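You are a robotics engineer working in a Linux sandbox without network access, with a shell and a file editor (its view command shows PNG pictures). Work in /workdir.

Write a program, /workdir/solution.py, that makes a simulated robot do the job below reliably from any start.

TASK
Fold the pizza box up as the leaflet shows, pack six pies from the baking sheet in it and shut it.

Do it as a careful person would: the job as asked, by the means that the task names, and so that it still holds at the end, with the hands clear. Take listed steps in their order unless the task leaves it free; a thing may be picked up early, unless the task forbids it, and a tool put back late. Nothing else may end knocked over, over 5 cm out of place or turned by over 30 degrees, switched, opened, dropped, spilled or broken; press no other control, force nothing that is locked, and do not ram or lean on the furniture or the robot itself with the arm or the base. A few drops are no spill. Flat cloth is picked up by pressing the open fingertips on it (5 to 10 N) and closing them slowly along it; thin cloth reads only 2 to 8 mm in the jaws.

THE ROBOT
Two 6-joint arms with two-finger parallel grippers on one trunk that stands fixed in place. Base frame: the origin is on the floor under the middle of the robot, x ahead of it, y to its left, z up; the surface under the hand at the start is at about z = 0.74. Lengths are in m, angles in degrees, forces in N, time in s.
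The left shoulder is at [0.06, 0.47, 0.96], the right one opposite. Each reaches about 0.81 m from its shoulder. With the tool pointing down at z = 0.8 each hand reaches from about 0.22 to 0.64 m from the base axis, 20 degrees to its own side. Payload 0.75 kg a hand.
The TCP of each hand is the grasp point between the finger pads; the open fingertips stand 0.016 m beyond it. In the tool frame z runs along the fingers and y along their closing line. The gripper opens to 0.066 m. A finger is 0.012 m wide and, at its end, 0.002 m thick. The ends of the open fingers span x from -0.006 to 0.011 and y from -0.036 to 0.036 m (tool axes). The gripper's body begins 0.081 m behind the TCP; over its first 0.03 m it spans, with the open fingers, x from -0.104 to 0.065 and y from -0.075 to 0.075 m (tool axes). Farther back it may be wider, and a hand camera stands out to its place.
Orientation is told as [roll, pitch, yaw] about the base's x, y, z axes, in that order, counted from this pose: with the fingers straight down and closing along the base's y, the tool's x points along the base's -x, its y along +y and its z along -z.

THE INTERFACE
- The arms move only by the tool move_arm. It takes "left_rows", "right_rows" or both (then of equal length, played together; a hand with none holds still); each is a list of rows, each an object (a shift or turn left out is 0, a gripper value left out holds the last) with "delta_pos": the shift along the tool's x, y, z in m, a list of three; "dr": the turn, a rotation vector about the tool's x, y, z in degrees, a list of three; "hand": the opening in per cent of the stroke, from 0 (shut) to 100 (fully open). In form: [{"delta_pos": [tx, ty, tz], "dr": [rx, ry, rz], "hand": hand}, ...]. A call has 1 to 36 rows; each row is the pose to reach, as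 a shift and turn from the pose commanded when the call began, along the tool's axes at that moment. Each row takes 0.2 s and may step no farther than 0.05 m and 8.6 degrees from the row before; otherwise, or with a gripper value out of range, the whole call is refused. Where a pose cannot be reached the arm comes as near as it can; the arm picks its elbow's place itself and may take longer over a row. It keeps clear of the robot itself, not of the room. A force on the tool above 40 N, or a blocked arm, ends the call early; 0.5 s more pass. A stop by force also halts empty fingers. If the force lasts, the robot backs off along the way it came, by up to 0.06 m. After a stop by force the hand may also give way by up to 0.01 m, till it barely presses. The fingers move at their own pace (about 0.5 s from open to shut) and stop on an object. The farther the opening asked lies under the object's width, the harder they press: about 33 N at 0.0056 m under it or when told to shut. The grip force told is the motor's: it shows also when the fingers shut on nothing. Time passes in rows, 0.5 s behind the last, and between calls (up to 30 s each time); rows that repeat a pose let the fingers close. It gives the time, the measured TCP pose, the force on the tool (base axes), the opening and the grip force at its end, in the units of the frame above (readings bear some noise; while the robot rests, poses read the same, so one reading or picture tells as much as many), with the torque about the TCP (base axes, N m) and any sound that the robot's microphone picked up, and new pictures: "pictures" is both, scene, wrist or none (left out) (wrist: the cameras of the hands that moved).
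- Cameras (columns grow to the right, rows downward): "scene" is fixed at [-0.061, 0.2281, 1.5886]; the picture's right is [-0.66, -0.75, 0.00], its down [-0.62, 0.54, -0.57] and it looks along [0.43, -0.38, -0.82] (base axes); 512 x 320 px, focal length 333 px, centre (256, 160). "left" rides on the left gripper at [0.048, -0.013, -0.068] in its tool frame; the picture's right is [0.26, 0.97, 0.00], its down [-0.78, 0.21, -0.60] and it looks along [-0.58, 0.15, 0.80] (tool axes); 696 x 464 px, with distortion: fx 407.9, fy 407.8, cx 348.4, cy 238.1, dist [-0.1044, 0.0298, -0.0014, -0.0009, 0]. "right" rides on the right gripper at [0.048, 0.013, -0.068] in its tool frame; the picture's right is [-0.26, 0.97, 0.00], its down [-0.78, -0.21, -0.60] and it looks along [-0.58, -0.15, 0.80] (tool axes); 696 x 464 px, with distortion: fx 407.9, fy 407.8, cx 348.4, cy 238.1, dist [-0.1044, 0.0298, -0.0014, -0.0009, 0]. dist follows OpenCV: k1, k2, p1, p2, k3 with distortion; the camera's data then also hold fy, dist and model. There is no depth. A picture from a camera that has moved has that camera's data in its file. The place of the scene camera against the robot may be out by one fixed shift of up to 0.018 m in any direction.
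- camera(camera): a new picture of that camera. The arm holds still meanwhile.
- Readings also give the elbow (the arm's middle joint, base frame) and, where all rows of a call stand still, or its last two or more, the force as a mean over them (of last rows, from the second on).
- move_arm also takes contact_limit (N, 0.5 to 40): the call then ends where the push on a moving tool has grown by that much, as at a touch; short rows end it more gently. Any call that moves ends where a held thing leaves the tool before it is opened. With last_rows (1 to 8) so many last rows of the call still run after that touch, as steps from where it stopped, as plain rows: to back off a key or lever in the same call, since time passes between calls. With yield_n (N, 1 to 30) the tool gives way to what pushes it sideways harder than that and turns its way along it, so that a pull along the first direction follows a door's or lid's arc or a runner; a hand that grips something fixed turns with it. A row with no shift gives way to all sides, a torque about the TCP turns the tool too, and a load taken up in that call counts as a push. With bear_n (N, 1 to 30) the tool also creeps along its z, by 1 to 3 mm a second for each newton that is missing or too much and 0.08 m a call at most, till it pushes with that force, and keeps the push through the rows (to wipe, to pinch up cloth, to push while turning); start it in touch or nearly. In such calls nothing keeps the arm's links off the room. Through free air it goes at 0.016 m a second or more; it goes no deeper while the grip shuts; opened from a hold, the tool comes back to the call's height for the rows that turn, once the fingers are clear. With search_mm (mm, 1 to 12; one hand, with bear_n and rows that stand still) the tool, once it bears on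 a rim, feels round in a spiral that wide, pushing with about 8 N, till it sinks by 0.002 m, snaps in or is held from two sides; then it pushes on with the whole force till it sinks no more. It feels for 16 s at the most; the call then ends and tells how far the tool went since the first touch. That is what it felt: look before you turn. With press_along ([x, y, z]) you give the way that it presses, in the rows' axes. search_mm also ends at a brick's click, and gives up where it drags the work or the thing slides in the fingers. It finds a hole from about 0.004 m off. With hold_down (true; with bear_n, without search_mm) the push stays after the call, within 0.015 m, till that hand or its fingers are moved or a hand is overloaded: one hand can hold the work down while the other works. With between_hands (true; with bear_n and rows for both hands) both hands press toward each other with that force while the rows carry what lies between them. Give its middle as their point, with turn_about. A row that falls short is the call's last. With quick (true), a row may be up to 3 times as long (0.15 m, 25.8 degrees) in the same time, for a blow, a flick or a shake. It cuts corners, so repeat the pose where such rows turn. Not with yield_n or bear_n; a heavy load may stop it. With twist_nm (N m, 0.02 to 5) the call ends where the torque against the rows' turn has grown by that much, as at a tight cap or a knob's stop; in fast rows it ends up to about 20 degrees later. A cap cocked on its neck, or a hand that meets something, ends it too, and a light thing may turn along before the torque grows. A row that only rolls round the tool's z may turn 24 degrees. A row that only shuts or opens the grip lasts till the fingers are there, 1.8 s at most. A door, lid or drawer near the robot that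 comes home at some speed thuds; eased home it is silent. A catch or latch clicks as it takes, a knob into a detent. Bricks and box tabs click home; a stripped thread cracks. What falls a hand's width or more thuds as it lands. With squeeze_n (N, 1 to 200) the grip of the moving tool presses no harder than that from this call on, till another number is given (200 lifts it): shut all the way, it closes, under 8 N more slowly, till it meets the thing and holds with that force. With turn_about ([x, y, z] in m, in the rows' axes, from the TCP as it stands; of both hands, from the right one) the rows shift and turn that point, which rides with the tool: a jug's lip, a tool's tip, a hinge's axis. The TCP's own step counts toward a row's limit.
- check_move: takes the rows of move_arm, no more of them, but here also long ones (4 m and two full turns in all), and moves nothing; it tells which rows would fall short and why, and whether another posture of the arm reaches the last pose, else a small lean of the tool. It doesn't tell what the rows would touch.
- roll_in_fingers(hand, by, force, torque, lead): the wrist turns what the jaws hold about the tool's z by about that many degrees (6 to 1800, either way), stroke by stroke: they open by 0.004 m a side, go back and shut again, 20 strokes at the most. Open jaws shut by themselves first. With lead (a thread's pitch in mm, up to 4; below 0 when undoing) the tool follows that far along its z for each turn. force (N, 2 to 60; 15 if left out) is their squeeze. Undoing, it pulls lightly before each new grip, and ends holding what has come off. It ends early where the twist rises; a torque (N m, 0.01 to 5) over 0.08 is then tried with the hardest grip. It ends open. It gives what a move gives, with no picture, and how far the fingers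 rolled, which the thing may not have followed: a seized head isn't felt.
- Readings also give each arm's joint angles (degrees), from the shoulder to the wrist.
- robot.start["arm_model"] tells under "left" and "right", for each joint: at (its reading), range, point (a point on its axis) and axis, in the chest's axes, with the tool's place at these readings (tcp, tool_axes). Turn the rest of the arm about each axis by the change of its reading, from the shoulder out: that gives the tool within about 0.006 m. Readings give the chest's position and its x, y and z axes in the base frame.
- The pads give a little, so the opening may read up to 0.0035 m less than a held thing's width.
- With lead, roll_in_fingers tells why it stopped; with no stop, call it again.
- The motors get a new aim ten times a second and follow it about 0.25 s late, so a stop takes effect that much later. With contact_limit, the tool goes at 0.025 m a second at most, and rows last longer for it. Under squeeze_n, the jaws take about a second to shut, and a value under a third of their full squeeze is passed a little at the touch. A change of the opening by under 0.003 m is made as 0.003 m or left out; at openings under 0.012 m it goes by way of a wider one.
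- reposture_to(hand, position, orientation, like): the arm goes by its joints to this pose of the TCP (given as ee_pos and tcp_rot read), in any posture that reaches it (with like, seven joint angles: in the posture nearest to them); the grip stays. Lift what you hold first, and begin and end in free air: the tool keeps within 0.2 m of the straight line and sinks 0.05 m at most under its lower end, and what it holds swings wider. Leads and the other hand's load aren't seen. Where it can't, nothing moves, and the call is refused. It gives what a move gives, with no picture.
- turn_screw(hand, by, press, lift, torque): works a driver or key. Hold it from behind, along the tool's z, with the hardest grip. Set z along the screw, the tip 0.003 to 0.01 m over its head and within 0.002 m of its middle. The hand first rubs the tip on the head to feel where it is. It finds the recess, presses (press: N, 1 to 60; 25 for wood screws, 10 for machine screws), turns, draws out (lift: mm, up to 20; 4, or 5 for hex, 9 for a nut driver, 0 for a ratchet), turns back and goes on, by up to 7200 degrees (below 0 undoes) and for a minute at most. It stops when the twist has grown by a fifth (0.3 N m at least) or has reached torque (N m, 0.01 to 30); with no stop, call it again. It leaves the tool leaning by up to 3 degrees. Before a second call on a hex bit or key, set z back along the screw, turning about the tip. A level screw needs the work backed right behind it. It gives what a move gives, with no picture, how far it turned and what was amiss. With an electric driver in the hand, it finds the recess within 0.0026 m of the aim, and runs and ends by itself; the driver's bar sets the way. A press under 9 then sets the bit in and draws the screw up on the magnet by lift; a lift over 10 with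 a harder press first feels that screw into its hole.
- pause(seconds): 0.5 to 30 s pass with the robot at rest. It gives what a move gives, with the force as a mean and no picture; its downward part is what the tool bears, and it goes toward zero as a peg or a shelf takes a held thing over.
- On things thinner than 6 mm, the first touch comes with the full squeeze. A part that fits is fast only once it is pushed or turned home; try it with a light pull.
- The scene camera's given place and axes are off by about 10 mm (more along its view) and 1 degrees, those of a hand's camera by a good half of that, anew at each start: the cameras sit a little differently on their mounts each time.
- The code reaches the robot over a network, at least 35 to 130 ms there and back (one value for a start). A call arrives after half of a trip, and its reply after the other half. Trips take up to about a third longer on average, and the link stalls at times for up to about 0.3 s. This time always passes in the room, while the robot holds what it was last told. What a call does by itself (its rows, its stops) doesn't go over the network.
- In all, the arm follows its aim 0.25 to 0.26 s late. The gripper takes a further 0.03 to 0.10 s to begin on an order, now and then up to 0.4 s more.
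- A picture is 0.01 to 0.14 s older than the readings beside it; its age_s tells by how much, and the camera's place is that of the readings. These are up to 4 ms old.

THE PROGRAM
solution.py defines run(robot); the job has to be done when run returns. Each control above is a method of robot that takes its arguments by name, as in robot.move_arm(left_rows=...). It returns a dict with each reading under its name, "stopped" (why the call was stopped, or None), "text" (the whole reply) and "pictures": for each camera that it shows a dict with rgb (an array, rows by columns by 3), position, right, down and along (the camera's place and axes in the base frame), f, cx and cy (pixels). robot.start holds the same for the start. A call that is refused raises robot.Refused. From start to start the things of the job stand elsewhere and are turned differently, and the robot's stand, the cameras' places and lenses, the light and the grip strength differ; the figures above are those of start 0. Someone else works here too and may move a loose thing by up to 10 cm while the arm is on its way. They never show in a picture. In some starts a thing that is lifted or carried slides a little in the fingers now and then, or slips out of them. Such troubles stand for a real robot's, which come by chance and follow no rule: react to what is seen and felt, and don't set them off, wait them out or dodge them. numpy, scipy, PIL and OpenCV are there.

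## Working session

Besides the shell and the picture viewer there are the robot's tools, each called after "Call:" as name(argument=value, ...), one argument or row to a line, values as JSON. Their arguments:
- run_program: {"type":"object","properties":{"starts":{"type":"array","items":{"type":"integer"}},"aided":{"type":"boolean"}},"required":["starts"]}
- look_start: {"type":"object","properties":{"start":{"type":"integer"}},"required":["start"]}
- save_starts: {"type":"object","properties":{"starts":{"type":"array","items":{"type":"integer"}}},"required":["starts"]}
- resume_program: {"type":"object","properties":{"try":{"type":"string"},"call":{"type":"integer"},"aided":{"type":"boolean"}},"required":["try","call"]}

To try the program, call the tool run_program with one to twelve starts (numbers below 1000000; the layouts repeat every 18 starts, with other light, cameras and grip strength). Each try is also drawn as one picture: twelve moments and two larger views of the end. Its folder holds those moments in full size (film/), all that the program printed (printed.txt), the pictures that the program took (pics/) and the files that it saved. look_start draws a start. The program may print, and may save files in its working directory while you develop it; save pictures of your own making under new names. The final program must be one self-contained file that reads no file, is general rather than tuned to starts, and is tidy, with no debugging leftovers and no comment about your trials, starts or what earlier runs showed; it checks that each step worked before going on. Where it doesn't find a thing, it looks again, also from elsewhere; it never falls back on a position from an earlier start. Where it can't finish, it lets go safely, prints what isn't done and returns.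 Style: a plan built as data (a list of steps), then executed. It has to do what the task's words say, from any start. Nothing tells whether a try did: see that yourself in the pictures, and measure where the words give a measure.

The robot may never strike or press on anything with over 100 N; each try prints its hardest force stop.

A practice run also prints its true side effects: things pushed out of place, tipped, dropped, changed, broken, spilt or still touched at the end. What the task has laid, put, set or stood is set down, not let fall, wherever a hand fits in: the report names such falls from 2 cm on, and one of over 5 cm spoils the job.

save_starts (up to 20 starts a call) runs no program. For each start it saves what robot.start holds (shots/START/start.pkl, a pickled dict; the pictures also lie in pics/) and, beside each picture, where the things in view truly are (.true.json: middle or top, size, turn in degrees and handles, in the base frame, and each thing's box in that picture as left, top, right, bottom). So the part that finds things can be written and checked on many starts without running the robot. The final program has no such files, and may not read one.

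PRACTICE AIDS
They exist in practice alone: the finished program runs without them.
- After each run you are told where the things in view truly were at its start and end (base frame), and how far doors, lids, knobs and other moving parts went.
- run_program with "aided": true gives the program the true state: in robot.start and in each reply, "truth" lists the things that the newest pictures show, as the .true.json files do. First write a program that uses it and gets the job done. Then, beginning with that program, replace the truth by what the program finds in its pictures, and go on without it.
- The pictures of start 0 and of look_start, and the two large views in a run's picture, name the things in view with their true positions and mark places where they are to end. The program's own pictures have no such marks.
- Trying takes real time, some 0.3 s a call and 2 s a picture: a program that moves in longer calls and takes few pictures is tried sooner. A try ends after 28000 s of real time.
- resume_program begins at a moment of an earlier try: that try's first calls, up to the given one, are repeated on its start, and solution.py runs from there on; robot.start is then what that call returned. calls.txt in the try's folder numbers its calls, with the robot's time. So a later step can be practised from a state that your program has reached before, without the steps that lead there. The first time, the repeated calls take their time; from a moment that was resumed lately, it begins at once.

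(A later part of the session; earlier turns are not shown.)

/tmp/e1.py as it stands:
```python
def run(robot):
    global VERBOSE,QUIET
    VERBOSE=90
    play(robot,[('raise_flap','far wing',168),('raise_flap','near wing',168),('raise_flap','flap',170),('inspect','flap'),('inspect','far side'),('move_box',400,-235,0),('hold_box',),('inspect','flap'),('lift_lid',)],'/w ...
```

```bash
cd /workdir && ls && cat build.sh && cat exp/e1.py && wc src/* && cat src/d_job.py
```

```text
build.sh
dev
exp
pics
runs
shots
solution.py
src
src_ctx10
start0
#!/bin/sh
# build.sh [experiment.py] : solution.py with the development helpers
cd /workdir; cat src/[a-y]_*.py src/z_dev.py "$@" > solution.py; python3 -c "import ast;ast.parse(open('solution.py').read())"
def run(robot):
    global VERBOSE,QUIET
    VERBOSE=70
    play(robot,PLAN)
  311  1737 14118 src/a_arm.py
  274  1941 15183 src/b_box.py
  103   733  5924 src/c_cal.py
  631  4069 32264 src/d_job.py
   75   355  5141 src/z_dev.py
 1394  8835 72630 total


# ------------------------------------------------------------------ the job

ON_TABLE = dict(z=1.5, roll=.3, pitch=.3)
CREASES = {     # where a flap is pinched along its crease, and the way the camera looks meanwhile
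    'far side': (60, Y), 'near side': (70, Y), 'lip': (0, X), 'top': (0, X), 'front': (0, X), 'flap': (0, X), 'far wing': (0, -Y), 'near wing': (0, -Y)}
PINCHES = {     # the force of that pinch, and how far the flap lags behind the hand; a hard one breaks the top's other crease
    'top': (5.5, 8), 'front': (16, 0), 'far side': (16.5, -6), 'near side': (16.5, -6)}

ROLL = [    # the inner fingertip out from the front crease and its height, the opening, the push, and how far the box slides
    (6, 70, 60, 1, 2), (-32, 56, 60, 2, 32), (-32, 52, 60, 6, 32), (-32, 42, 56, 10, 30), (-37, 27, 46, 6, 28),
    (-32, 17, 35, 3, 28), (-25, 11, 27, 2, 28)]


SWEEPS = {      # the resting fingertip's place; the jaws' bearing and opening going in and coming back; the ear's angle after it
    'in': ((88.5, 86), [(47, 66), (30, 52), (0, 34), (-43, 20), (-43, 8)], [(-43, 50)], 72),
    'square': ((45, 66), [(26, 66), (14, 48), (14, 36), (30, 22), (46, 20)], [(30, 24), (16, 46)], 90)}

LIFT = [    # angles of the back wall, the lid and its flap, and how long they are held
    (30, 0, 85, 0), (60, 0, 75, 0), (90, 6, 58, 10), (50, 20, 70, 0), (30, 68, 58, 8), (26, 24, 95, 0), (22, 20, 114, 1)]

SHUT = [    # angles of the back wall and the lid, the fingertip's place across and along the lid, and the hand's swing about it
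    (15, 15, -70, 165, 0), (25, 22, -70, 165, 0), (40, 28, -75, 150, 0), (60, 42, -85, 120, 0), (68, 50, -87, 95, 0),
    (68, 50, -87, 95, 42), (68, 50, -46, 95, 42), (76, 57, -46, 92, 42), (82, 64, -46, 88, 42), (82, 64, -78, 88, 42)]
BEHIND_LID = hand_at(400, -560, 1050, -60)
HIGH_UP = [(340, -400, 1090, 90, 20), (280, -200, 1050, 0, 20)]

SLOTS = [(-57, -39), (57, -39), (0, -60), (57, 41), (-57, 41), (0, 19)]     # the pies' places in the box
RELAYS = [np.array([x, y]) for x in range(340, 450, 20) for y in range(-90, 60, 20)]
PIE_VIEWS = [('left', (340, 260, 1090, -90, 20)), ('left', (280, 20, 1040, 0, 5)), ('left', (280, 260, 1090, -90, 5)),
             ('right', HIGH_UP[0]), ('right', HIGH_UP[1]), ('right', (280, -100, 1090, -45, 5))]
PIE_GRIP, PIE_SQUEEZE = 10, 4      # the fingertips' height above the table, and their force
TILTS = {'right': (0, 16, -14), 'left': (0, 12, 22, 30, 37, -12)}
PALM = [(x, s * y, -97) for x, y in ((61, 20), (25, 75), (-25, 75), (-108, 20)) for s in (1, -1)]
PLANK = [160, 833]                  # how far forward and how high the robot's body reaches


def astride(C, sign, inset, height, lean, width=STROKE):
    """The hand with one fingertip so far short of C's origin, and the other one out along C's x."""
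    return C @ shift(-inset, 0, height) @ turn(Y, -lean) @ shift(width / 2) @ turn(Z, 90 * sign) @ DOWN


class Job:
    def __init__(self, robot):
        self.robot, self.left, self.right = robot, Arm(robot, 'left'), Arm(robot, 'right')
        self.box = self.table = None
        self.slips = dict.fromkeys(CREASES, 0)

    # -------------------------------------------------------------- looking

    def survey(self):
        """Find the blank, and with it how the arms and their cameras truly stand."""
        self.left.swing(PARK['left'])
        for _ in range(3):
            series = []
            for arm in (self.right, self.left):
                series.append([])
                for place in SURVEY[arm.side]:
                    arm.swing(hand_at(*place))
                    series[-1].append(View(arm, arm.shoot()))
                arm.swing(PARK[arm.side])
            self.box = calibrate(series)
            if self.box:
                self.table = self.box['z']
                return
        raise Trouble('the blank was not found')

    def locate(self, views, hinges):
        """Fit the box to the pictures, starting from what is known. Gives the share of its lines that fit, and the box."""
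        known = dict(self.box, z=self.table, roll=0, pitch=0)
        hinges = {**{name: 8 for name in list(PANELS)[1:] if abs(known[name]) > 8}, **hinges}
        spread, results = dict(x=10, y=10, yaw=3, **hinges), []
        rough = climb(views, known, spread)
        for start in [rough] + [climb(views, dict(rough, x=rough['x'] + x, y=rough['y'] + y), dict(spread, x=1, y=1))
                                for x, y in ((0, 8), (0, -8), (8, 0), (-8, 0))]:
            box, share, _ = fit(views, start, start, dict(spread, **ON_TABLE))
            results.append((share + 2 * np.mean([view.overlap(box) for view in views]), share, box))
        _, share, box = max(results, key=lambda result: result[0])
        return share, dict(box, **{name: max(box[name], 0.) for name in hinges if 'ear' not in name})

    def look(self, place, hinges={}):
        """Bring the box's place and its angles up to date with a picture from place(), a pose that follows the box."""
        for sought in range(3):
            self.right.swing(place())
            view = View(self.right, self.right.shoot())
            share, box = self.locate([view], hinges)
            report(self, view, box, share, hinges)     # DEV
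            if apart(box_pose(box), self.level())[0] < 20 and (share > .5 or sought):
                self.box = box
                return view
            self.find_box(hinges)
        raise Trouble('the box is not found')

    def find_box(self, hinges):
        """Seek the box all round its last place, with pictures from high up."""
        views, known = [], dict(self.box, z=self.table, roll=0, pitch=0)
        for place in HIGH_UP:
            self.right.swing(hand_at(*place))
            views.append(View(self.right, self.right.shoot()))
        steps = np.arange(-125, 126, 25)
        starts = search(views[0], known, known['x'] + steps, known['y'] + steps, known['yaw'] + np.arange(-40, 41, 10))
        self.box = max((climb(views, start, dict(x=20, y=20, yaw=8, **hinges)) for start in starts),
                       key=lambda box: sum(view.overlap(box) for view in views))
        share, self.box = self.locate(views, hinges)
        report(self, views[-1], self.box, share, hinges)     # DEV

    def level(self):
        return box_pose(dict(self.box, z=self.table, roll=0, pitch=0))

    def overview(self, end, hinges={}):
        """Look along the box toward its front (end 1) or its back (-1)."""
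        self.look(lambda: self.level() @ hand_at(0, -20 * end, 165, 90 * end), hinges)

    def crease(self, name, along=0.):
        """A frame on the table under a crease of a panel lying flat: x points out over the flap."""
        panel = PANELS[name]
        F = frames(dict(self.box, z=self.table, roll=0, pitch=0))[panel.parent]
        out = F[:3, :3] @ panel.out
        return shift(*carry(F, panel.middle + along * panel.axis - 1.5 * Z)) @ turn(Z, np.degrees(np.arctan2(out[1], out[0])))

    def edge(self, name):
        """How far out and how high the end of a flap stands from its crease."""
        if name == 'front':
            return self.profile(name, 'top', 1.5) + [1.5, -1.5]
        end = 'lip' if name == 'top' else name
        return self.profile(name, end, PANELS[end].length, 0) - [0, 1.5]

    def profile(self, crease, name, along, face=-1.5, **angles):
        """How far out from a crease and how high a point of a panel is, so far along its outer face."""
        panel, F = PANELS[name], frames(dict(self.box, z=self.table, roll=0, pitch=0, **angles))[name]
        return carry(inv(self.crease(crease)) @ F, panel.middle + panel.out * along + face * Z)[[0, 2]]

    # -------------------------------------------------------------- folding with one hand

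    def over(self, name, height, lean=0., inset=7., width=STROKE):
        """The right hand open above a flap, one fingertip inside the crease; and which finger that is."""
        along, way = CREASES[name]
        C = self.crease(name, along)
        sign = np.sign(C[:3, 1] @ box_pose(self.box)[:3, :3] @ way)
        return astride(C, sign, inset, height, lean, width), sign

    def inspect(self, name, spread=4):
        self.look(lambda: self.over(name, 125)[0], {name: spread})

    def bent(self, name, angle, held=False):
        """Note that a crease has been bent that far: it keeps about six tenths of it."""
        self.box[name] = max(self.box[name], .6 * angle - 9 * (not held))

    def pry(self, name):
        """Hold the card down inside the crease, pinch the flap's end lightly, and roll the hand over the fingertip."""
        arm, C, sign = self.right, self.crease(name), self.over(name, 0)[1]
        (out, high), axis, inward, start = self.edge(name), C[:3, 1], -C[:3, 0], self.box[name]
        lean, roll = -1.7 if high < 6 else 0, min(52, 86 - start)
        squeeze, give = PINCHES.get(name, (14, -6))
        squeeze *= (1, 1.15, 1.3, 1.45)[self.slips[name] % 4]
        clear = max(out + 4, self.profile(name, 'lip', 47)[0] - 3 if name == 'front' else 0)
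        inset = min(12, STROKE - clear)
        width, shut = inset + clear, inset + out - 18
        arm.travel([self.over(name, height, lean, inset - aside, width)[0]
                    for height, aside in ((110, 5), (60, 5), (22, 2))], width)
        arm.settle(self.over(name, 6, lean, inset, width)[0], width, step=8, within=1.5)
        arm.press(23, 3 * inward)
        arm.bear(23, [(shift(*(clear - out) / 2 * min(t, 1) * inward), shut) for t in 2 * ramp(8)], 3 * inward, squeeze_n=5.5)
        show(self, name, 'close')     # DEV
        if high < 6:        # down to the table, where the outer fingertip has the whole edge to hold
            dip = np.degrees(((arm.finger(-sign) - arm.finger(sign))[2] + 3.3) / arm.width)
            arm.bear(23, [(about(arm.finger(sign), axis, max(dip, 0)), None)] * 3, 3 * inward, squeeze_n=4)
        marks = [mark for mark in (0, 3, 6, 9, 12, 15, 19, 24, 30, 37, 44) if mark < roll - 3] + [roll]
        for before, after in zip(marks, marks[1:]):
            steps = [(about(arm.finger(sign), axis, (before - after) * t), None) for t in ramp(2 + (after > 24))]
            limit = squeeze + 1.5 - 11.5 * np.sin(np.radians(before)) if before else 8.5     # leaning adds to the pinch
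            if not arm.bear(23, steps, 5 * inward, squeeze_n=max(min(squeeze, limit), 5.5)):
                break
            if VERBOSE > 100: show(self, name, 'r')     # DEV
            if arm.width < shut + 2 and start < 12:
                self.slips[name] += 1
                break
            self.bent(name, start + after - give)
        else:
            arm.read(self.robot.pause(seconds=10))
            self.bent(name, start + roll - give, True)
        show(self, name, 'roll')     # DEV
        self.let_go(C, sign)
        show(self, name, 'free')     # DEV

    def let_go(self, C, sign):
        """Open the jaws and right the hand while the flap springs back, then leave inward and upward."""
        arm = self.right
        lean = np.degrees(np.arcsin(arm.pose[:3, 2] @ C[:3, 0]))
        arm.bear(10, [(shift(*-2 * sign * arm.pose[:3, 1]), arm.width + 3.5)] * 4, squeeze_n=200)
        arm.pivot(10, sign, C[:3, 1], max(lean - 12, 0), min(arm.width + 26, STROKE))
        arm.ease([(shift(*(10 * Z - 3 * C[:3, 0]) * t), None) for t in ramp(3)])
        arm.rise(100)

    def overbend(self, name, goal):
        """Hold the card down well inside the crease, and push the flap over with the other finger. True at the goal."""
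        arm, C, sign = self.right, self.crease(name), self.over(name, 0)[1]
        out, lean = self.edge(name)[0], 42
        inset = min(STROKE - out - 5, norm(self.edge(name)) * (1.06 if goal > 165 else .86))
        width = min(inset + out + 8, STROKE)
        angle = min(goal, 105 + 60 * inset / norm(self.edge(name)))     # till its end nears that finger
        arm.travel([self.over(name, height, 0, inset, width)[0] for height in (100, 60, 22)], width)
        arm.settle(self.over(name, 6, 2, inset, width)[0], width, step=8)
        arm.press(17)
        show(self, name, 'press')     # DEV
        arm.pivot(17, sign, -C[:3, 1], 10, inset + 6)
        arm.pivot(17, sign, -C[:3, 1], lean - 12)
        show(self, name, 'lean')     # DEV
        for _ in range(4):
            out, _, high = carry(inv(C), arm.finger(-sign)) - 1.5 * Z
            slant = np.radians(180 - min(angle + 8, goal) - 9 * (name == 'top'))
            gap = (out * np.sin(slant) + high * np.cos(slant) - 1.5) / np.sin(slant + np.radians(lean))
            if gap < 1.5 or arm.width < 9:
                break
            arm.pivot(17, sign, Z, 0, max(arm.width - np.clip(gap, 3.2, 13), 6))
            show(self, name, 'over')     # DEV
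        arm.read(self.robot.pause(seconds=12))
        self.bent(name, angle, True)
        arm.pivot(17, sign, Z, 0, inset + 12)
        arm.pivot(17, sign, C[:3, 1], lean - 8)
        show(self, name, 'back')     # DEV
        arm.ease([(shift(z=8 * t), None) for t in ramp(3)])
        arm.rise(90)
        return angle > goal - 5

    def raise_flap(self, name, angle):
        """Bend a flap up from flat and on to that angle, from which it springs back."""
        for _ in range(12):
            self.inspect(name)
            if angle < 100 and self.box[name] > .6 * angle - 4:
                return
            if angle < 100 or self.box[name] < 41:
                self.pry(name)
            elif self.overbend(name, angle):
                return
        raise Trouble(f'the {name} does not stay up')

    def gripping(self, name, point, lift=0., way=Y):
        """The right hand coming down on a standing panel, its fingertips at a point of it."""
        F = frames(self.box)[name]
        across = F[:3, 2]
        down = unit(across * across[2] - Z)
        T = pose(np.c_[np.cross(across, down), across, down], carry(F, point) - lift * down)
        return T if T[:3, 0] @ way < 0 else T @ turn(Z, 180)

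    def square(self, name):
        """Set a side upright between the fingers."""
        arm, spot = self.right, np.array([120 * np.sign(PANELS[name].middle[0]), 40, 0])
        out, self.box[name] = self.crease(name)[:3, 0], 94
        arm.swing(shift(*8 * out) @ self.gripping(name, spot, 90))
        arm.travel([shift(*8 * out) @ self.gripping(name, spot, lift) for lift in (70, 0)], 40)
        arm.travel([self.gripping(name, spot)] * 4, 0, squeeze_n=200)
< truncated lines 279-337 >
...ter, width) in zip(path + back, path[1:] + back):
                arm.pivot(19, -sy, sx * sy * Z, before - after, width)
                show(self, name, 'turn')     # DEV
                if (after, width) == path[-1]:
                    arm.read(self.robot.pause(seconds=10))
            inward = self.level()[:3, :3] @ [-sx * max(x - 68, 0), -3 * sy, 0]     # clear of the side, which would cling
            arm.ease([(shift(z=12 * t), None) for t in ramp(3)] + [(shift(*12 * Z + inward * t), None) for t in ramp(3)])
            arm.rise(100)
            self.box[name] = due
            self.overview(sy, {name: 8})
            if self.box[name] > due - 15:
                return
        raise Trouble(f'the {name} does not stay in')

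    def roll_over(self):
        """Draw the front wall upright by its inner wall, and press that over the ears."""
        self.inspect('front')
        arm, C, sign = self.right, self.crease('front'), self.over('front', 0)[1]

        def stop(out, high, width, force, slide):
            return astride(C, sign, slide - out, high, 0, width), width, -force * Z

        out, high = self.profile('front', 'lip', 30)
        before = np.array([out + 4, high + 8, 60, 0, 0])
        arm.travel([stop(*before + [8, 40, 0, 0, 0])[0]], 60)
        arm.settle(stop(*before)[0])
        for after in np.array(ROLL):
            arm.follow([stop(*before + (after - before) * t) for t in ramp(8)], step=5, squeeze_n=200)
            show(self, 'front', 'roll')     # DEV
            before = after

    def lock_front(self):
        """Pinch the inner wall against the front wall, and rock the hand till the tabs have clicked into their slots."""
        arm, C = self.right, self.crease('front')
        arm.clicks = 0

        def rock(lean, height, width, count, **options):
            tips = arm.pose[:3, 3]
            change = np.degrees(np.arcsin(arm.pose[:3, 2] @ C[:3, 0])) - lean
            lift = 0 if height is None else self.table + height - tips[2]
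            arm.nudge([(shift(z=lift * t) @ about(tips, C[:3, 1], change * t), width) for t in ramp(count)], **options)
            show(self, 'front', 'rock')     # DEV

        arm.nudge([(shift(), 0)] * 5, squeeze_n=200)
        show(self, 'front', 'shut')     # DEV
        for lean in (6, 12, 6, 0, -6, -11, -6, 0, 6, 12, 6, 12, 18, 12, 6, 0):
            if arm.width < 12:
                break
            rock(lean, None, 0, 3)
        for _ in range(3):
            if arm.clicks > 1:
                break
            arm.nudge([(shift(), width) for width in (16, 20, 24, 28, 32)], squeeze_n=200)
            rock(0, 13, None, 3)
            for squeeze in (4, 7, 11):
                arm.nudge([(shift(), 0)] * 12, squeeze_n=squeeze)
                show(self, 'front', 'pinch')     # DEV
            for lean in (5, 10, 5, 0):
                if arm.clicks < 2:
                    rock(lean, None, 0, 5)
        arm.nudge([(shift(), width) for width in (16, 20, 24, 28, 32)], squeeze_n=200)
        show(self, 'front', 'open')     # DEV
        self.box.update(front=90, top=81, lip=98)
        self.box['x'], self.box['y'] = carry(self.level(), [0, carry(inv(self.level()), arm.pose[:3, 3])[1] - 103, 0])[:2]
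        arm.rise(90)
        if not arm.clicks:
            raise Trouble('the tabs of the front wall have not clicked home')

    # -------------------------------------------------------------- the lid

    def hold_box(self):
        """The left hand takes the near side, so that the box stays down."""
        arm, B = self.left, self.level()
        for tilt in range(46, 60, 3):
            T = B @ hand_at(-101.6, 52, 39, -90, -tilt)
            q = arm.posture(T)
            if q is not None and q[2] > 36:
                break
        arm.swing(shift(z=70) @ T @ shift(z=-40))
        arm.travel([shift(z=20) @ T @ shift(z=-40)], 40)
        arm.settle(T, 40, step=12)
        arm.travel([T] * 4, 0, squeeze_n=200)
        arm.press(17)
        print('   hold', tilt, carry(inv(B), arm.pose[:3, 3]), arm.width, arm.force)     # DEV

    def free_box(self):
        arm = self.left
        arm.bear(3, [STILL] * 5)
        back = -arm.pose[:3, 2]
        arm.ease([(shift(), 30)] * 3 + [(shift(*(back * 60 + Z * 40) * t), None) for t in ramp(4)])
        arm.rise(60)
        arm.swing(PARK['left'])

    def lift_lid(self):
        """Lift the lid by its flap, and bend first the back wall's crease and then the lid's."""
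        arm = self.right
        self.inspect('flap')
        self.box['flap'] = 92
        spot = (45, -372, 0)
        above, T = (self.gripping('flap', spot, lift, X) for lift in (80, 0))
        arm.swing(above)
        arm.travel([above], 44)
        arm.settle(T, 44)
        arm.travel([T] * 6, 0, squeeze_n=14)
        held, before = inv(frames(self.box)['flap']) @ shift(*-2 * self.level()[:3, 1]) @ T, np.array([0, 0, 92.])
        for *angles, wait in LIFT:
            arm.travel([frames(dict(self.box, **dict(zip(('back', 'lid', 'flap'), before + (angles - before) * t))))['flap'] @ held
                        for t in ramp(10)], step=12, angle=3)
            if wait:
                arm.read(self.robot.pause(seconds=wait))
            before = np.array(angles)
            lidshow(self, angles)     # DEV
        arm.travel([arm.goal] * 3, 24, squeeze_n=200)
        arm.travel([shift(z=50) @ arm.goal @ shift(z=-75)], step=10)
        arm.rise(60)
        self.box.update(back=19, lid=25, flap=100)
        lidshow(self, 'free')     # DEV

    def on_lid(self, back, lid, x, along, swing):
        """The open hand with one fingertip on the lid's outside, swung about it so far toward the near wing."""
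        F, lean = frames(dict(self.box, back=back, lid=lid))['lid'], np.clip(132 - back - lid, 4, 50)
        under = np.sin(np.radians(max(105 - back - lid - lean, 0))) * (203 - along)
        hand = self.level()[:3, :3] @ rot(X, lean) @ rot(-Y, .35 * swing) @ rot(Z, 90 - swing) @ DOWN[:3, :3]
        return pose(hand, carry(F, [x, -157.3 - along, -4 - under])) @ shift(y=STROKE / 2)

    def swing_lid(self):
        """Bring the lid over with one fingertip, and fold the near wing in with the other finger as it comes to the wall."""
        arm, stops = self.right, np.array(SHUT, float)
        arm.swing(BEHIND_LID)
        arm.swing(self.on_lid(*stops[0]) @ shift(z=-90))
        for before, after in zip(stops[[0, *range(len(stops) - 1)]], stops):
            arm.follow([(self.on_lid(*before + (after - before) * t), STROKE, None) for t in ramp(6)], step=10, angle=4, squeeze_n=200)
            lidshow(self, after)     # DEV

    def lower_lid(self):
        arm = self.right
        arm.travel([shift(z=-38) @ arm.goal], step=5)
        for force in (4, 8):
            arm.bear(force, [STILL] * 6)
        lidshow(self, 'down')     # DEV
        arm.ease([(shift(z=10 * t), None) for t in ramp(5)])
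        arm.rise(100)
        self.box.update({'back': 87, 'lid': 83, 'flap': 92, 'near wing': 90, 'far wing': 90})

    def press_lid(self):
        """Press the lid home at its front edge."""
        arm = self.right
        for _ in range(3):
            self.overview(1, {'lid': 8})
            spot = self.level() @ hand_at(0, 70, 0)
            arm.swing(shift(z=130) @ spot)
            arm.travel([shift(z=100) @ spot], 0)
            arm.travel([shift(z=58) @ spot], step=5)
            arm.press(6)
            height = arm.pose[2, 3] - self.table
            lidshow(self, 'press')     # DEV
            arm.ease([(shift(z=12 * t), None) for t in ramp(12)])
            arm.rise(70)
            self.box.update(back=90, lid=91)
            if height < 56:
                return
        raise Trouble('the lid does not go down')

    # -------------------------------------------------------------- the pies

    def stance(self, arm, spot, tilt, others=()):
        """A way for a hand that leans so far to hold a pie at a spot, clear of other pies and of the robot's body; or None."""
        bearing = np.degrees(np.arctan2(*(spot - arm.points[0, :2])[::-1]))
        for off in (0, 25, -25, 50, -50, 75, -75):
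            T = hand_at(*spot, self.table + PIE_GRIP, bearing + off, -tilt)
            fingers = carry(T, [(0, 38, -12), (0, -38, -12)])[:, :2]
            clear = (norm(np.maximum(carry(T, PALM)[:, ::2] - PLANK, 0), axis=1).min() > 32
                     and all(norm(fingers - pie, axis=1).min() > 38 for pie in others if norm(pie - spot) > 30))
            if clear and all((q := arm.posture(shift(z=lift) @ T)) is not None and q[2] > 34 for lift in (0, 75)):
                return T

    def tilt_for(self, arm, spots, others=()):
        """The least lean with which a hand can carry a pie level between these spots, or None."""
        return next((tilt for tilt in TILTS[arm.side]
                     if all(self.stance(arm, spot, tilt, others) is not None for spot in spots)), None)

    def in_box(self, pie):
        return abs(carry(inv(self.level()), [*pie, 0])[:2]).max() < 100

    def find_pies(self, count):
        """Look from one place after another till so many pies have been seen outside the box."""
        pies = []
        for side, place in PIE_VIEWS:
            arm = getattr(self, side)
            arm.swing(hand_at(*place))
            for pie in View(arm, arm.shoot()).pies(self.table + PIE_TOP):
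                if not self.in_box(pie) and all(norm(pie - other) > 35 for other in pies):
                    pies.append(pie)
            arm.swing(PARK[side])
            if len(pies) >= count:
                break
        pieshow(self, arm, pies)     # DEV
        return sorted(pies, key=lambda pie: norm(pie - self.right.points[0, :2]))

    def take_pie(self, arm, spot, tilt, others):
        """Lift the pie that lies at about that spot. False if it is not there or does not stay in the hand."""
        T = self.stance(arm, spot, tilt, others)
        arm.swing(shift(z=75) @ T)
        for _ in range(3):
            arm.travel([shift(z=50) @ T], STROKE)
            seen = sorted(View(arm, arm.shoot()).pies(self.table + PIE_TOP), key=lambda pie: norm(pie - T[:2, 3]))
            pieshow(self, arm, seen[:1])     # DEV
            if not seen or norm(seen[0] - spot) > 16:
                return False
            off = seen[0] - T[:2, 3]
            T = shift(*off) @ T
            if norm(off) < 9:
                break
        arm.settle(shift(z=26) @ T, step=12)
        arm.settle(T, step=8)
        arm.nudge([(shift(), 0)] * 8, squeeze_n=PIE_SQUEEZE)
        pieshow(self, arm, 'grip')     # DEV
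        self.grasp = arm.pose[2, 3] - self.table
        if arm.width > 30 and arm.travel([shift(z=45) @ T], step=12) and arm.width > 30:
            return True
        arm.rise(40, STROKE, squeeze_n=200)
        return False

    def put_pie(self, arm, T, over):
        """Carry the pie, so far above the table, to T, and set it down there. False if it is lost on the way."""
        low = shift(z=self.table + self.grasp + 1.5 - T[2, 3]) @ T
        here = shift(z=low[2, 3] + over - arm.goal[2, 3]) @ arm.goal
        held = (arm.travel([between(here, shift(z=over) @ low, .15), shift(z=over) @ low], step=20)
                and arm.settle(shift(z=28) @ low, step=12) and arm.settle(low, step=8))
        pieshow(self, arm, 'put')     # DEV
        arm.nudge([(shift(), 59)] * 5, squeeze_n=200)
        arm.rise(80)
        return held

    def relay(self, pie, spots, others):
        """The left hand sets a pie where the right one reaches it. Gives that spot, or None."""
        for spot in spots:
            tilt = self.tilt_for(self.left, [pie, spot], others)
            if tilt is not None and self.tilt_for(self.right, [spot], others) is not None:
                self.right.swing(PARK['right'])
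                done = (self.take_pie(self.left, pie, tilt, others)
                        and self.put_pie(self.left, self.stance(self.left, spot, tilt, others), 42))
                self.left.swing(PARK['left'])
                return spot if done else None
        raise Trouble('a pie is out of reach')

    def packed(self):
        """Where pies lie in the box, in its own frame."""
        view = self.look(lambda: self.level() @ hand_at(-80, 20, 220, 0, 10), {'back': 8, 'lid': 8})
        pies = [pie for pie in view.pies(self.table + PIE_TOP) if self.in_box(pie)]
        pieshow(self, self.right, pies)     # DEV
        return [carry(inv(self.level()), [*pie, 0])[:2] for pie in pies]

    def pack(self):
        """Bring the pies into the box one by one, and count them there."""
        waiting, sheet, vacated = [], [], []
        for _ in range(14):
            inside = self.packed()
            if len(inside) >= 6:
                return
            if not waiting:
                self.right.swing(PARK['right'])
                waiting = self.find_pies(6 - len(inside))
                sheet += waiting
                vacated = [spot for spot in vacated if all(norm(spot - pie) > 70 for pie in waiting)]
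                if not waiting:
                    continue
            pie = waiting.pop(0)
            if self.tilt_for(self.right, [pie], waiting) is None:
                room = lambda spot: min(norm(spot - sheet, axis=1).min() - 64, carry(inv(self.level()), [*spot, 0])[1] - 108)
                pie = self.relay(pie, vacated + sorted(RELAYS, key=room, reverse=True), waiting)
            else:
                vacated.append(pie)
            slot = max(SLOTS, key=lambda slot: min([52] + [norm(other - slot) for other in inside]))
            tilt = pie is not None and self.tilt_for(self.right, [pie], waiting)
            if pie is None or not (self.take_pie(self.right, pie, tilt, waiting)
                                   and self.put_pie(self.right, self.level() @ hand_at(*slot, 0, 0, -tilt), 68)):
                waiting = []
        raise Trouble('not all six pies are in the box')

    def park(self):
        for arm in (self.right, self.left):
            arm.swing(PARK[arm.side])


PLAN = [
    ('survey',),
    ('reach_far_side',),
    ('raise_flap', 'far side', 153),
    ('free_near_side',),
    ('raise_flap', 'near side', 153),
    ('move_box', 410, -320, 3),
    ('fold_ear', 'far back ear', 'in'),
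    ('fold_ear', 'near back ear', 'in'),
    ('fold_ear', 'far front ear', 'in'),
    ('fold_ear', 'near front ear', 'in'),
    ('move_box', 410, -320, 3),
    ('raise_flap', 'top', 122),
    ('raise_flap', 'front', 90),
    ('square', 'far side'),
    ('square', 'near side'),
    ('roll_over',),
    ('lock_front',),
    ('move_box', 410, -270, 3),
    ('raise_flap', 'far wing', 168),
    ('raise_flap', 'near wing', 92),
    ('raise_flap', 'flap', 173),
    ('fold_ear', 'far back ear', 'square'),
    ('fold_ear', 'near back ear', 'square'),
    ('move_box', 400, -235, 0),
    ('hold_box',),
    ('lift_lid',),
    ('free_box',),
    ('pack',),
    ('hold_box',),
    ('swing_lid',),
    ('free_box',),
    ('lower_lid',),
    ('press_lid',),
    ('park',)]
```

```bash
cd /workdir && cat src/a_arm.py
```

```text
"""Fold a pizza box as its leaflet shows, pack six pies in it and shut it."""
import cv2
import numpy as np
from scipy.ndimage import gaussian_filter1d, map_coordinates, minimum_filter1d
from scipy.optimize import least_squares
from scipy.spatial.transform import Rotation as Rot

# ------------------------------------------------------------------ geometry
# Lengths are in mm, angles in degrees, forces in N; poses are 4 x 4 matrices.

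X, Y, Z = np.eye(3)
inv, norm = np.linalg.inv, np.linalg.norm


def rot(axis, degrees):
    t = np.radians(degrees)
    k = np.array([[0, -axis[2], axis[1]], [axis[2], 0, -axis[0]], [-axis[1], axis[0], 0]])
    return np.eye(3) + np.sin(t) * k + (1 - np.cos(t)) * k @ k


def pose(rotation=None, place=(0, 0, 0)):
    T = np.eye(4)
    T[:3, 3] = place
    if rotation is not None:
        T[:3, :3] = rotation
    return T


def shift(x=0., y=0., z=0.):
    return pose(place=(x, y, z))


def turn(axis, degrees):
    return pose(rot(axis, degrees))


def about(point, axis, degrees):
    return shift(*point) @ turn(axis, degrees) @ shift(*-point)


def ramp(count):
    return np.arange(1, count + 1) / count


def rotvec(rotation):
    return Rot.from_matrix(rotation[:3, :3]).as_rotvec(degrees=True)


def twist(v):
    return pose(Rot.from_rotvec(v[:3], degrees=True).as_matrix(), v[3:])


def carry(T, points):
    return np.asarray(points, float) @ T[:3, :3].T + T[:3, 3]


def between(A, B, t):
    turned = Rot.from_rotvec(t * rotvec(A[:3, :3].T @ B[:3, :3]), degrees=True).as_matrix()
    return pose(A[:3, :3] @ turned, A[:3, 3] + t * (B[:3, 3] - A[:3, 3]))


def apart(A, B):
    return norm(A[:3, 3] - B[:3, 3]), norm(rotvec(A[:3, :3].T @ B[:3, :3]))


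def yaw_of(T):
    return np.degrees(np.arctan2(T[1, 0], T[0, 0]))


def wrap(degrees):
    return (degrees + 180) % 360 - 180


def unit(v):
    return v / np.maximum(norm(v, axis=-1, keepdims=True), 1e-9)


class Trouble(Exception):
    """A step did not come out as it should."""


# ------------------------------------------------------------------ the arms

DOWN = pose(np.diag([-1., 1, -1]))      # fingers down, closing along y, camera looking along +x
TIP = shift(3.5, 0, 16)                 # the point between the fingertips, in the tool frame
STROKE = 66.
STILL = (np.eye(4), None)               # a step that moves neither hand nor fingers
JOINTS = [0, 1, 3, 4, 5, 6]
STIFFNESS = np.array([2.5, 4.6, 3.8, .9, 1.4, .2])      # N m per degree


def hand_at(x, y, z, yaw=0., pitch=0., roll=0.):
    return shift(x, y, z) @ turn(Z, yaw) @ turn(Y, pitch) @ turn(X, roll) @ DOWN


def row(motion, width):
    hand = {} if width is None else {'hand': float(np.clip(100 * width / STROKE, 0, 100))}
    return {'delta_pos': (motion[:3, 3] / 1000).tolist(), 'dr': rotvec(motion).tolist(), **hand}


def drive(courses, **options):
    """Play the courses of one or both arms. False if the robot stopped on the way."""
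    count, robot = max(map(len, courses.values())), next(iter(courses)).robot
    for first in range(0, count, 36):
        parts = {arm: (course + course[-1:] * count)[first:min(first + 36, count)] for arm, course in courses.items()}
        reply = robot.move_arm(**{arm.side + '_rows': arm.rows(part) for arm, part in parts.items()}, **options)
        for arm, part in parts.items():
            arm.read(reply)
            arm.command = part[-1][0]
            if reply['stopped'] or arm.short:
                arm.command, arm.aim = arm.q.copy(), arm.q.copy()
        if reply['stopped'] or arm.short:
            return False
    return True


class Arm:
    """One arm. Poses are those of the point between its fingertips."""

    def __init__(self, robot, side):
        self.robot, self.side = robot, side
        model, chest = robot.start['arm_model'][side], np.array([0, 0, 960.])
        self.axes = unit(np.array(model['axis'], float)[JOINTS])
        self.points = np.array(model['point'])[JOINTS] * 1000 + chest
        self.at = np.array(model['at'])[JOINTS]
        self.range = np.array(model['range'])[JOINTS]
        tool = Rot.from_matrix(np.array(model['tool_axes']).T).as_matrix()
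        self.tip = pose(tool, np.array(model['tcp']) * 1000 + chest) @ TIP
        self.offsets = np.zeros(6)      # true joint angles less their readings
        self.clicks = 0                 # how many have been heard
        self.read(robot.start)
        shot = robot.start['pictures'][side]
        lens = Rot.from_matrix(np.c_[shot['right'], shot['down'], shot['along']]).as_matrix()
        self.mount = inv(self.pose) @ pose(lens, np.array(shot['position']) * 1000)     # camera on the hand
        self.white = np.ones(3)         # how this camera sees grey
        self.command, self.aim = self.q.copy(), self.q.copy()
        self.sense, self.bias, self.lead = np.zeros(6), np.zeros(6), np.zeros(6)
        self.band = np.array([.16, .7, .4, .12, .25, .14])      # dead band of each joint
        self.doubt = np.array([np.diag([.09, (.3 * b) ** 2]) for b in self.band])

    def forward(self, q, jacobian=False):
        R, t, points, axes = np.eye(3), np.zeros(3), [], []
        for axis, point, angle in zip(self.axes, self.points, q - self.at):
            points.append(R @ point + t)
            axes.append(R @ axis)
            r = rot(axis, angle)
            t, R = t + R @ (point - r @ point), R @ r
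        T = pose(R, t) @ self.tip
        if not jacobian:
            return T
        return T, np.r_[np.cross(axes, T[:3, 3] - np.array(points)).T / 1000, np.array(axes).T]

    def inverse(self, T, q):
        for _ in range(40):
            U, J = self.forward(q, True)
            error = np.r_[(T[:3, 3] - U[:3, 3]) / 1000, np.radians(rotvec(T[:3, :3] @ U[:3, :3].T))]
            if abs(error).max() < 1e-5:
                break
            step = np.degrees(np.linalg.solve(J.T @ J + 1e-5 * np.eye(6), J.T @ error))
            q = q + step * min(1, 20 / abs(step).max())
        return q

    def posture(self, T):
        """The elbow-up joint angles for a pose, or None where it is out of reach."""
        mirror = 1 if self.side == 'right' else -1
        waist = np.degrees(np.arctan2(*(T[:2, 3] - self.points[0, :2])[::-1]))
        q = self.inverse(T, np.array([mirror * waist, 20, 90, 0, 70, mirror * wrap(waist - yaw_of(T @ DOWN))]))
        read = q - self.offsets
        free = (read > self.range[:, 0] + 3).all() and (read < self.range[:, 1] - 3).all() and q[2] > 24
        return q if free and apart(self.forward(q), T)[0] < .5 else None

    def read(self, reply):
        side = self.side
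        tool = Rot.from_euler('xyz', reply[side + '_tcp_rot'], degrees=True).as_matrix() @ DOWN[:3, :3]
        T = pose(tool, np.array(reply[side + '_ee_pos']) * 1000) @ TIP
        self.q = self.inverse(T, np.array(reply[side + '_joint angles'])[JOINTS])
        self.width, self.grip = reply[side + '_gripper_width'] * 1000, reply[side + '_grip_force']
        self.force, self.reply = np.array(reply[side + '_force']), reply
        self.short = 'out of reach' in reply.get('text', '')
        self.clicks += sum(line.count('click') for line in reply.get('text', '').split('\n') if line.startswith('heard'))
        if reply.get('stopped'):
            self.lead = np.zeros(6)

    @property
    def pose(self):
        return self.forward(self.q + self.offsets)

    @property
    def goal(self):
        return self.forward(self.aim + self.offsets)

    def rows(self, commands):
        """Joint commands, each with an opening, as the rows of a call."""
        back = TIP @ inv(self.forward(self.command))
        return [row(back @ self.forward(q) @ inv(TIP), width) for q, width in commands]

    def course(self, stops, step=25., angle=6.):
        """Commands through stops (pose, opening, force that the fingertips exert) that allow for give and friction."""
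        A, before, commands = self.goal, self.command, []
        for T, width, force in stops:
            far, turned = apart(A, T)
            for t in ramp(int(max(far / step, turned / angle)) + 1):
                q = self.inverse(between(A, T, t), self.aim + self.offsets) - self.offsets
                self.sense = np.clip(self.sense + (q - self.aim) / .06, -1, 1)
                self.aim = q
                give = 0 if force is None else self.forward(q, True)[1][:len(force)].T @ force / STIFFNESS
                command = q + self.bias + self.band * self.sense + give
                far, turned = apart(self.forward(before) @ inv(TIP), self.forward(command) @ inv(TIP))
                commands += [(before + (command - before) * k, width) for k in ramp(int(max(far / 45, turned / 8)) + 1)]
                before = command
            A = T
        return commands

    def follow(self, stops, step=25., angle=6., **options):
        return drive({self: self.course(stops, step, angle)}, **options)

    def travel(self, poses, width=None, **options):
        """Go through poses in free air, and learn the joints' lag from where the arm comes to rest."""
        self.aim, start = self.q.copy(), self.q.copy()
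        if not self.follow([(T, width, None) for T in poses], **options):
            return False
        for j in range(6):
            far = min(abs(self.aim[j] - start[j]), 20)
            self.doubt[j] += np.diag([.0009 + .0006 * far, .0002 * far * self.band[j]])
            if abs(self.sense[j]) == 1:
                h = np.array([1, self.sense[j]])
                gain = self.doubt[j] @ h / (h @ self.doubt[j] @ h + (.06 + .005 * far) ** 2)
                change = gain * np.clip(self.aim[j] - self.q[j], -1.5, 1.5)
                self.bias[j] = np.clip(self.bias[j] + change[0], -1.5, 1.5)
                self.band[j] = np.clip(self.band[j] + change[1], .05, 1.3)
                self.doubt[j] -= np.outer(gain, h @ self.doubt[j])
        return True

    def settle(self, T, width=None, within=2., **options):
        for _ in range(5):
            if not self.travel([T], width, **options):
                return False
            far, turned = apart(self.pose, T)
            if far < within and turned < within * .4:
                break
        return True

    def swing(self, T):
        """Go by the joints to a pose in free air; this also makes the commanded pose known exactly."""
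        q = self.posture(T)
        if q is None:
            raise Trouble('a pose is out of reach')
        q = q - self.offsets
        T = self.forward(q) @ inv(TIP)
        angles = Rot.from_matrix((T @ DOWN)[:3, :3]).as_euler('xyz', degrees=True)
        for _ in range(3):
            self.read(self.robot.reposture_to(hand=self.side, position=(T[:3, 3] / 1000).tolist(),
                                              orientation=angles.tolist(), like=np.insert(q, 2, 0).tolist()))
            if not self.reply['stopped']:
                self.command, self.aim, self.sense, self.lead = q, self.q.copy(), np.zeros(6), np.zeros(6)
                return
        raise Trouble('the arm is blocked')

    def nudge(self, steps, **options):
        """Play steps (motion in the room, opening) from wherever the arm is told to be, also in contact."""
        tool = self.pose @ inv(TIP)
        rows = [row(inv(tool) @ motion @ tool, width) for motion, width in steps]
        self.read(self.robot.move_arm(**{self.side + '_rows': rows}, **options))
        return not self.reply['stopped']

    def leading(self, load, steps, axes):
        """Add to steps what the soft joints need for the fingertips to exert that load without straying."""
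        J = self.forward(self.q, True)[1]
        lead = J @ (J[:3].T @ load / STIFFNESS) * np.r_[[1000 * np.radians(1)] * 3, 1, 1, 1]
        change, self.lead, tips = (lead - self.lead) * axes, lead, self.pose[:3, 3]
        parts = np.minimum(np.arange(1, len(steps) + 1) / 3, 1)[:, None] * np.roll(change, 3)
        return [(shift(*tips) @ twist(part) @ shift(*-tips) @ motion, width) for part, (motion, width) in zip(parts, steps)]

    def bear(self, force, steps, side=np.zeros(3), **options):
        """Play steps while the hand keeps pressing down, and sideways with that force."""
        return self.nudge(self.leading(side - force * Z, steps, [1, 1, 0, 1, 1, 1]), bear_n=force, hold_down=True,
                          press_along=(-self.pose[2, :3]).tolist(), **options)

    def press(self, force, side=np.zeros(3)):
        """Come to bear with that force in stages, as the arm overshoots where it is stiff."""
        for stage in np.linspace(5, force, int(force / 6) + 1):
            self.bear(stage, [STILL] * 4, side * stage / force)

    def pivot(self, force, sign, axis, degrees, width=None):
        """Keep one fingertip pressed on its spot while the hand turns about it and the jaws go to a width."""
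        goal = rot(axis, degrees) @ self.pose[:3, :3]
        for _ in range(3):
            degrees = rotvec(goal @ self.pose[:3, :3].T) @ axis
            tip, way, change = self.finger(sign), -sign * self.pose[:3, 1], 0 if width is None else width - self.width
            share = .5 + .2 * abs(way[2]) * -np.sign(change)     # a leaning hand must not lift the fingertip
            steps = [(about(tip, axis, degrees * t) @ shift(*way * change * share * t), width and self.width + change * t)
                     for t in ramp(int(max(abs(degrees) / 3.5, abs(change) / 3.2)) + 1)]
            if self.bear(force, steps + steps[-1:], squeeze_n=200):
                return
            self.bear(.6 * force, [STILL] * 3)

    def ease(self, steps):
        """Stop pressing in the course of these steps."""
        self.nudge(self.leading(np.zeros(3), steps, 1), squeeze_n=200)

    def rise(self, height, width=None, **options):
        count = int(height / 22) + 1
        self.nudge([(shift(z=height * (i + 1) / count), width) for i in range(count)], **options)

    def finger(self, sign):
        """Where the tip of one finger is."""
        return carry(self.pose, [0, sign * self.width / 2, 0])

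    def shoot(self, width=STROKE):
        self.nudge([(shift(), width)], pictures='wrist', squeeze_n=200)
        return self.reply['pictures'][self.side]
```

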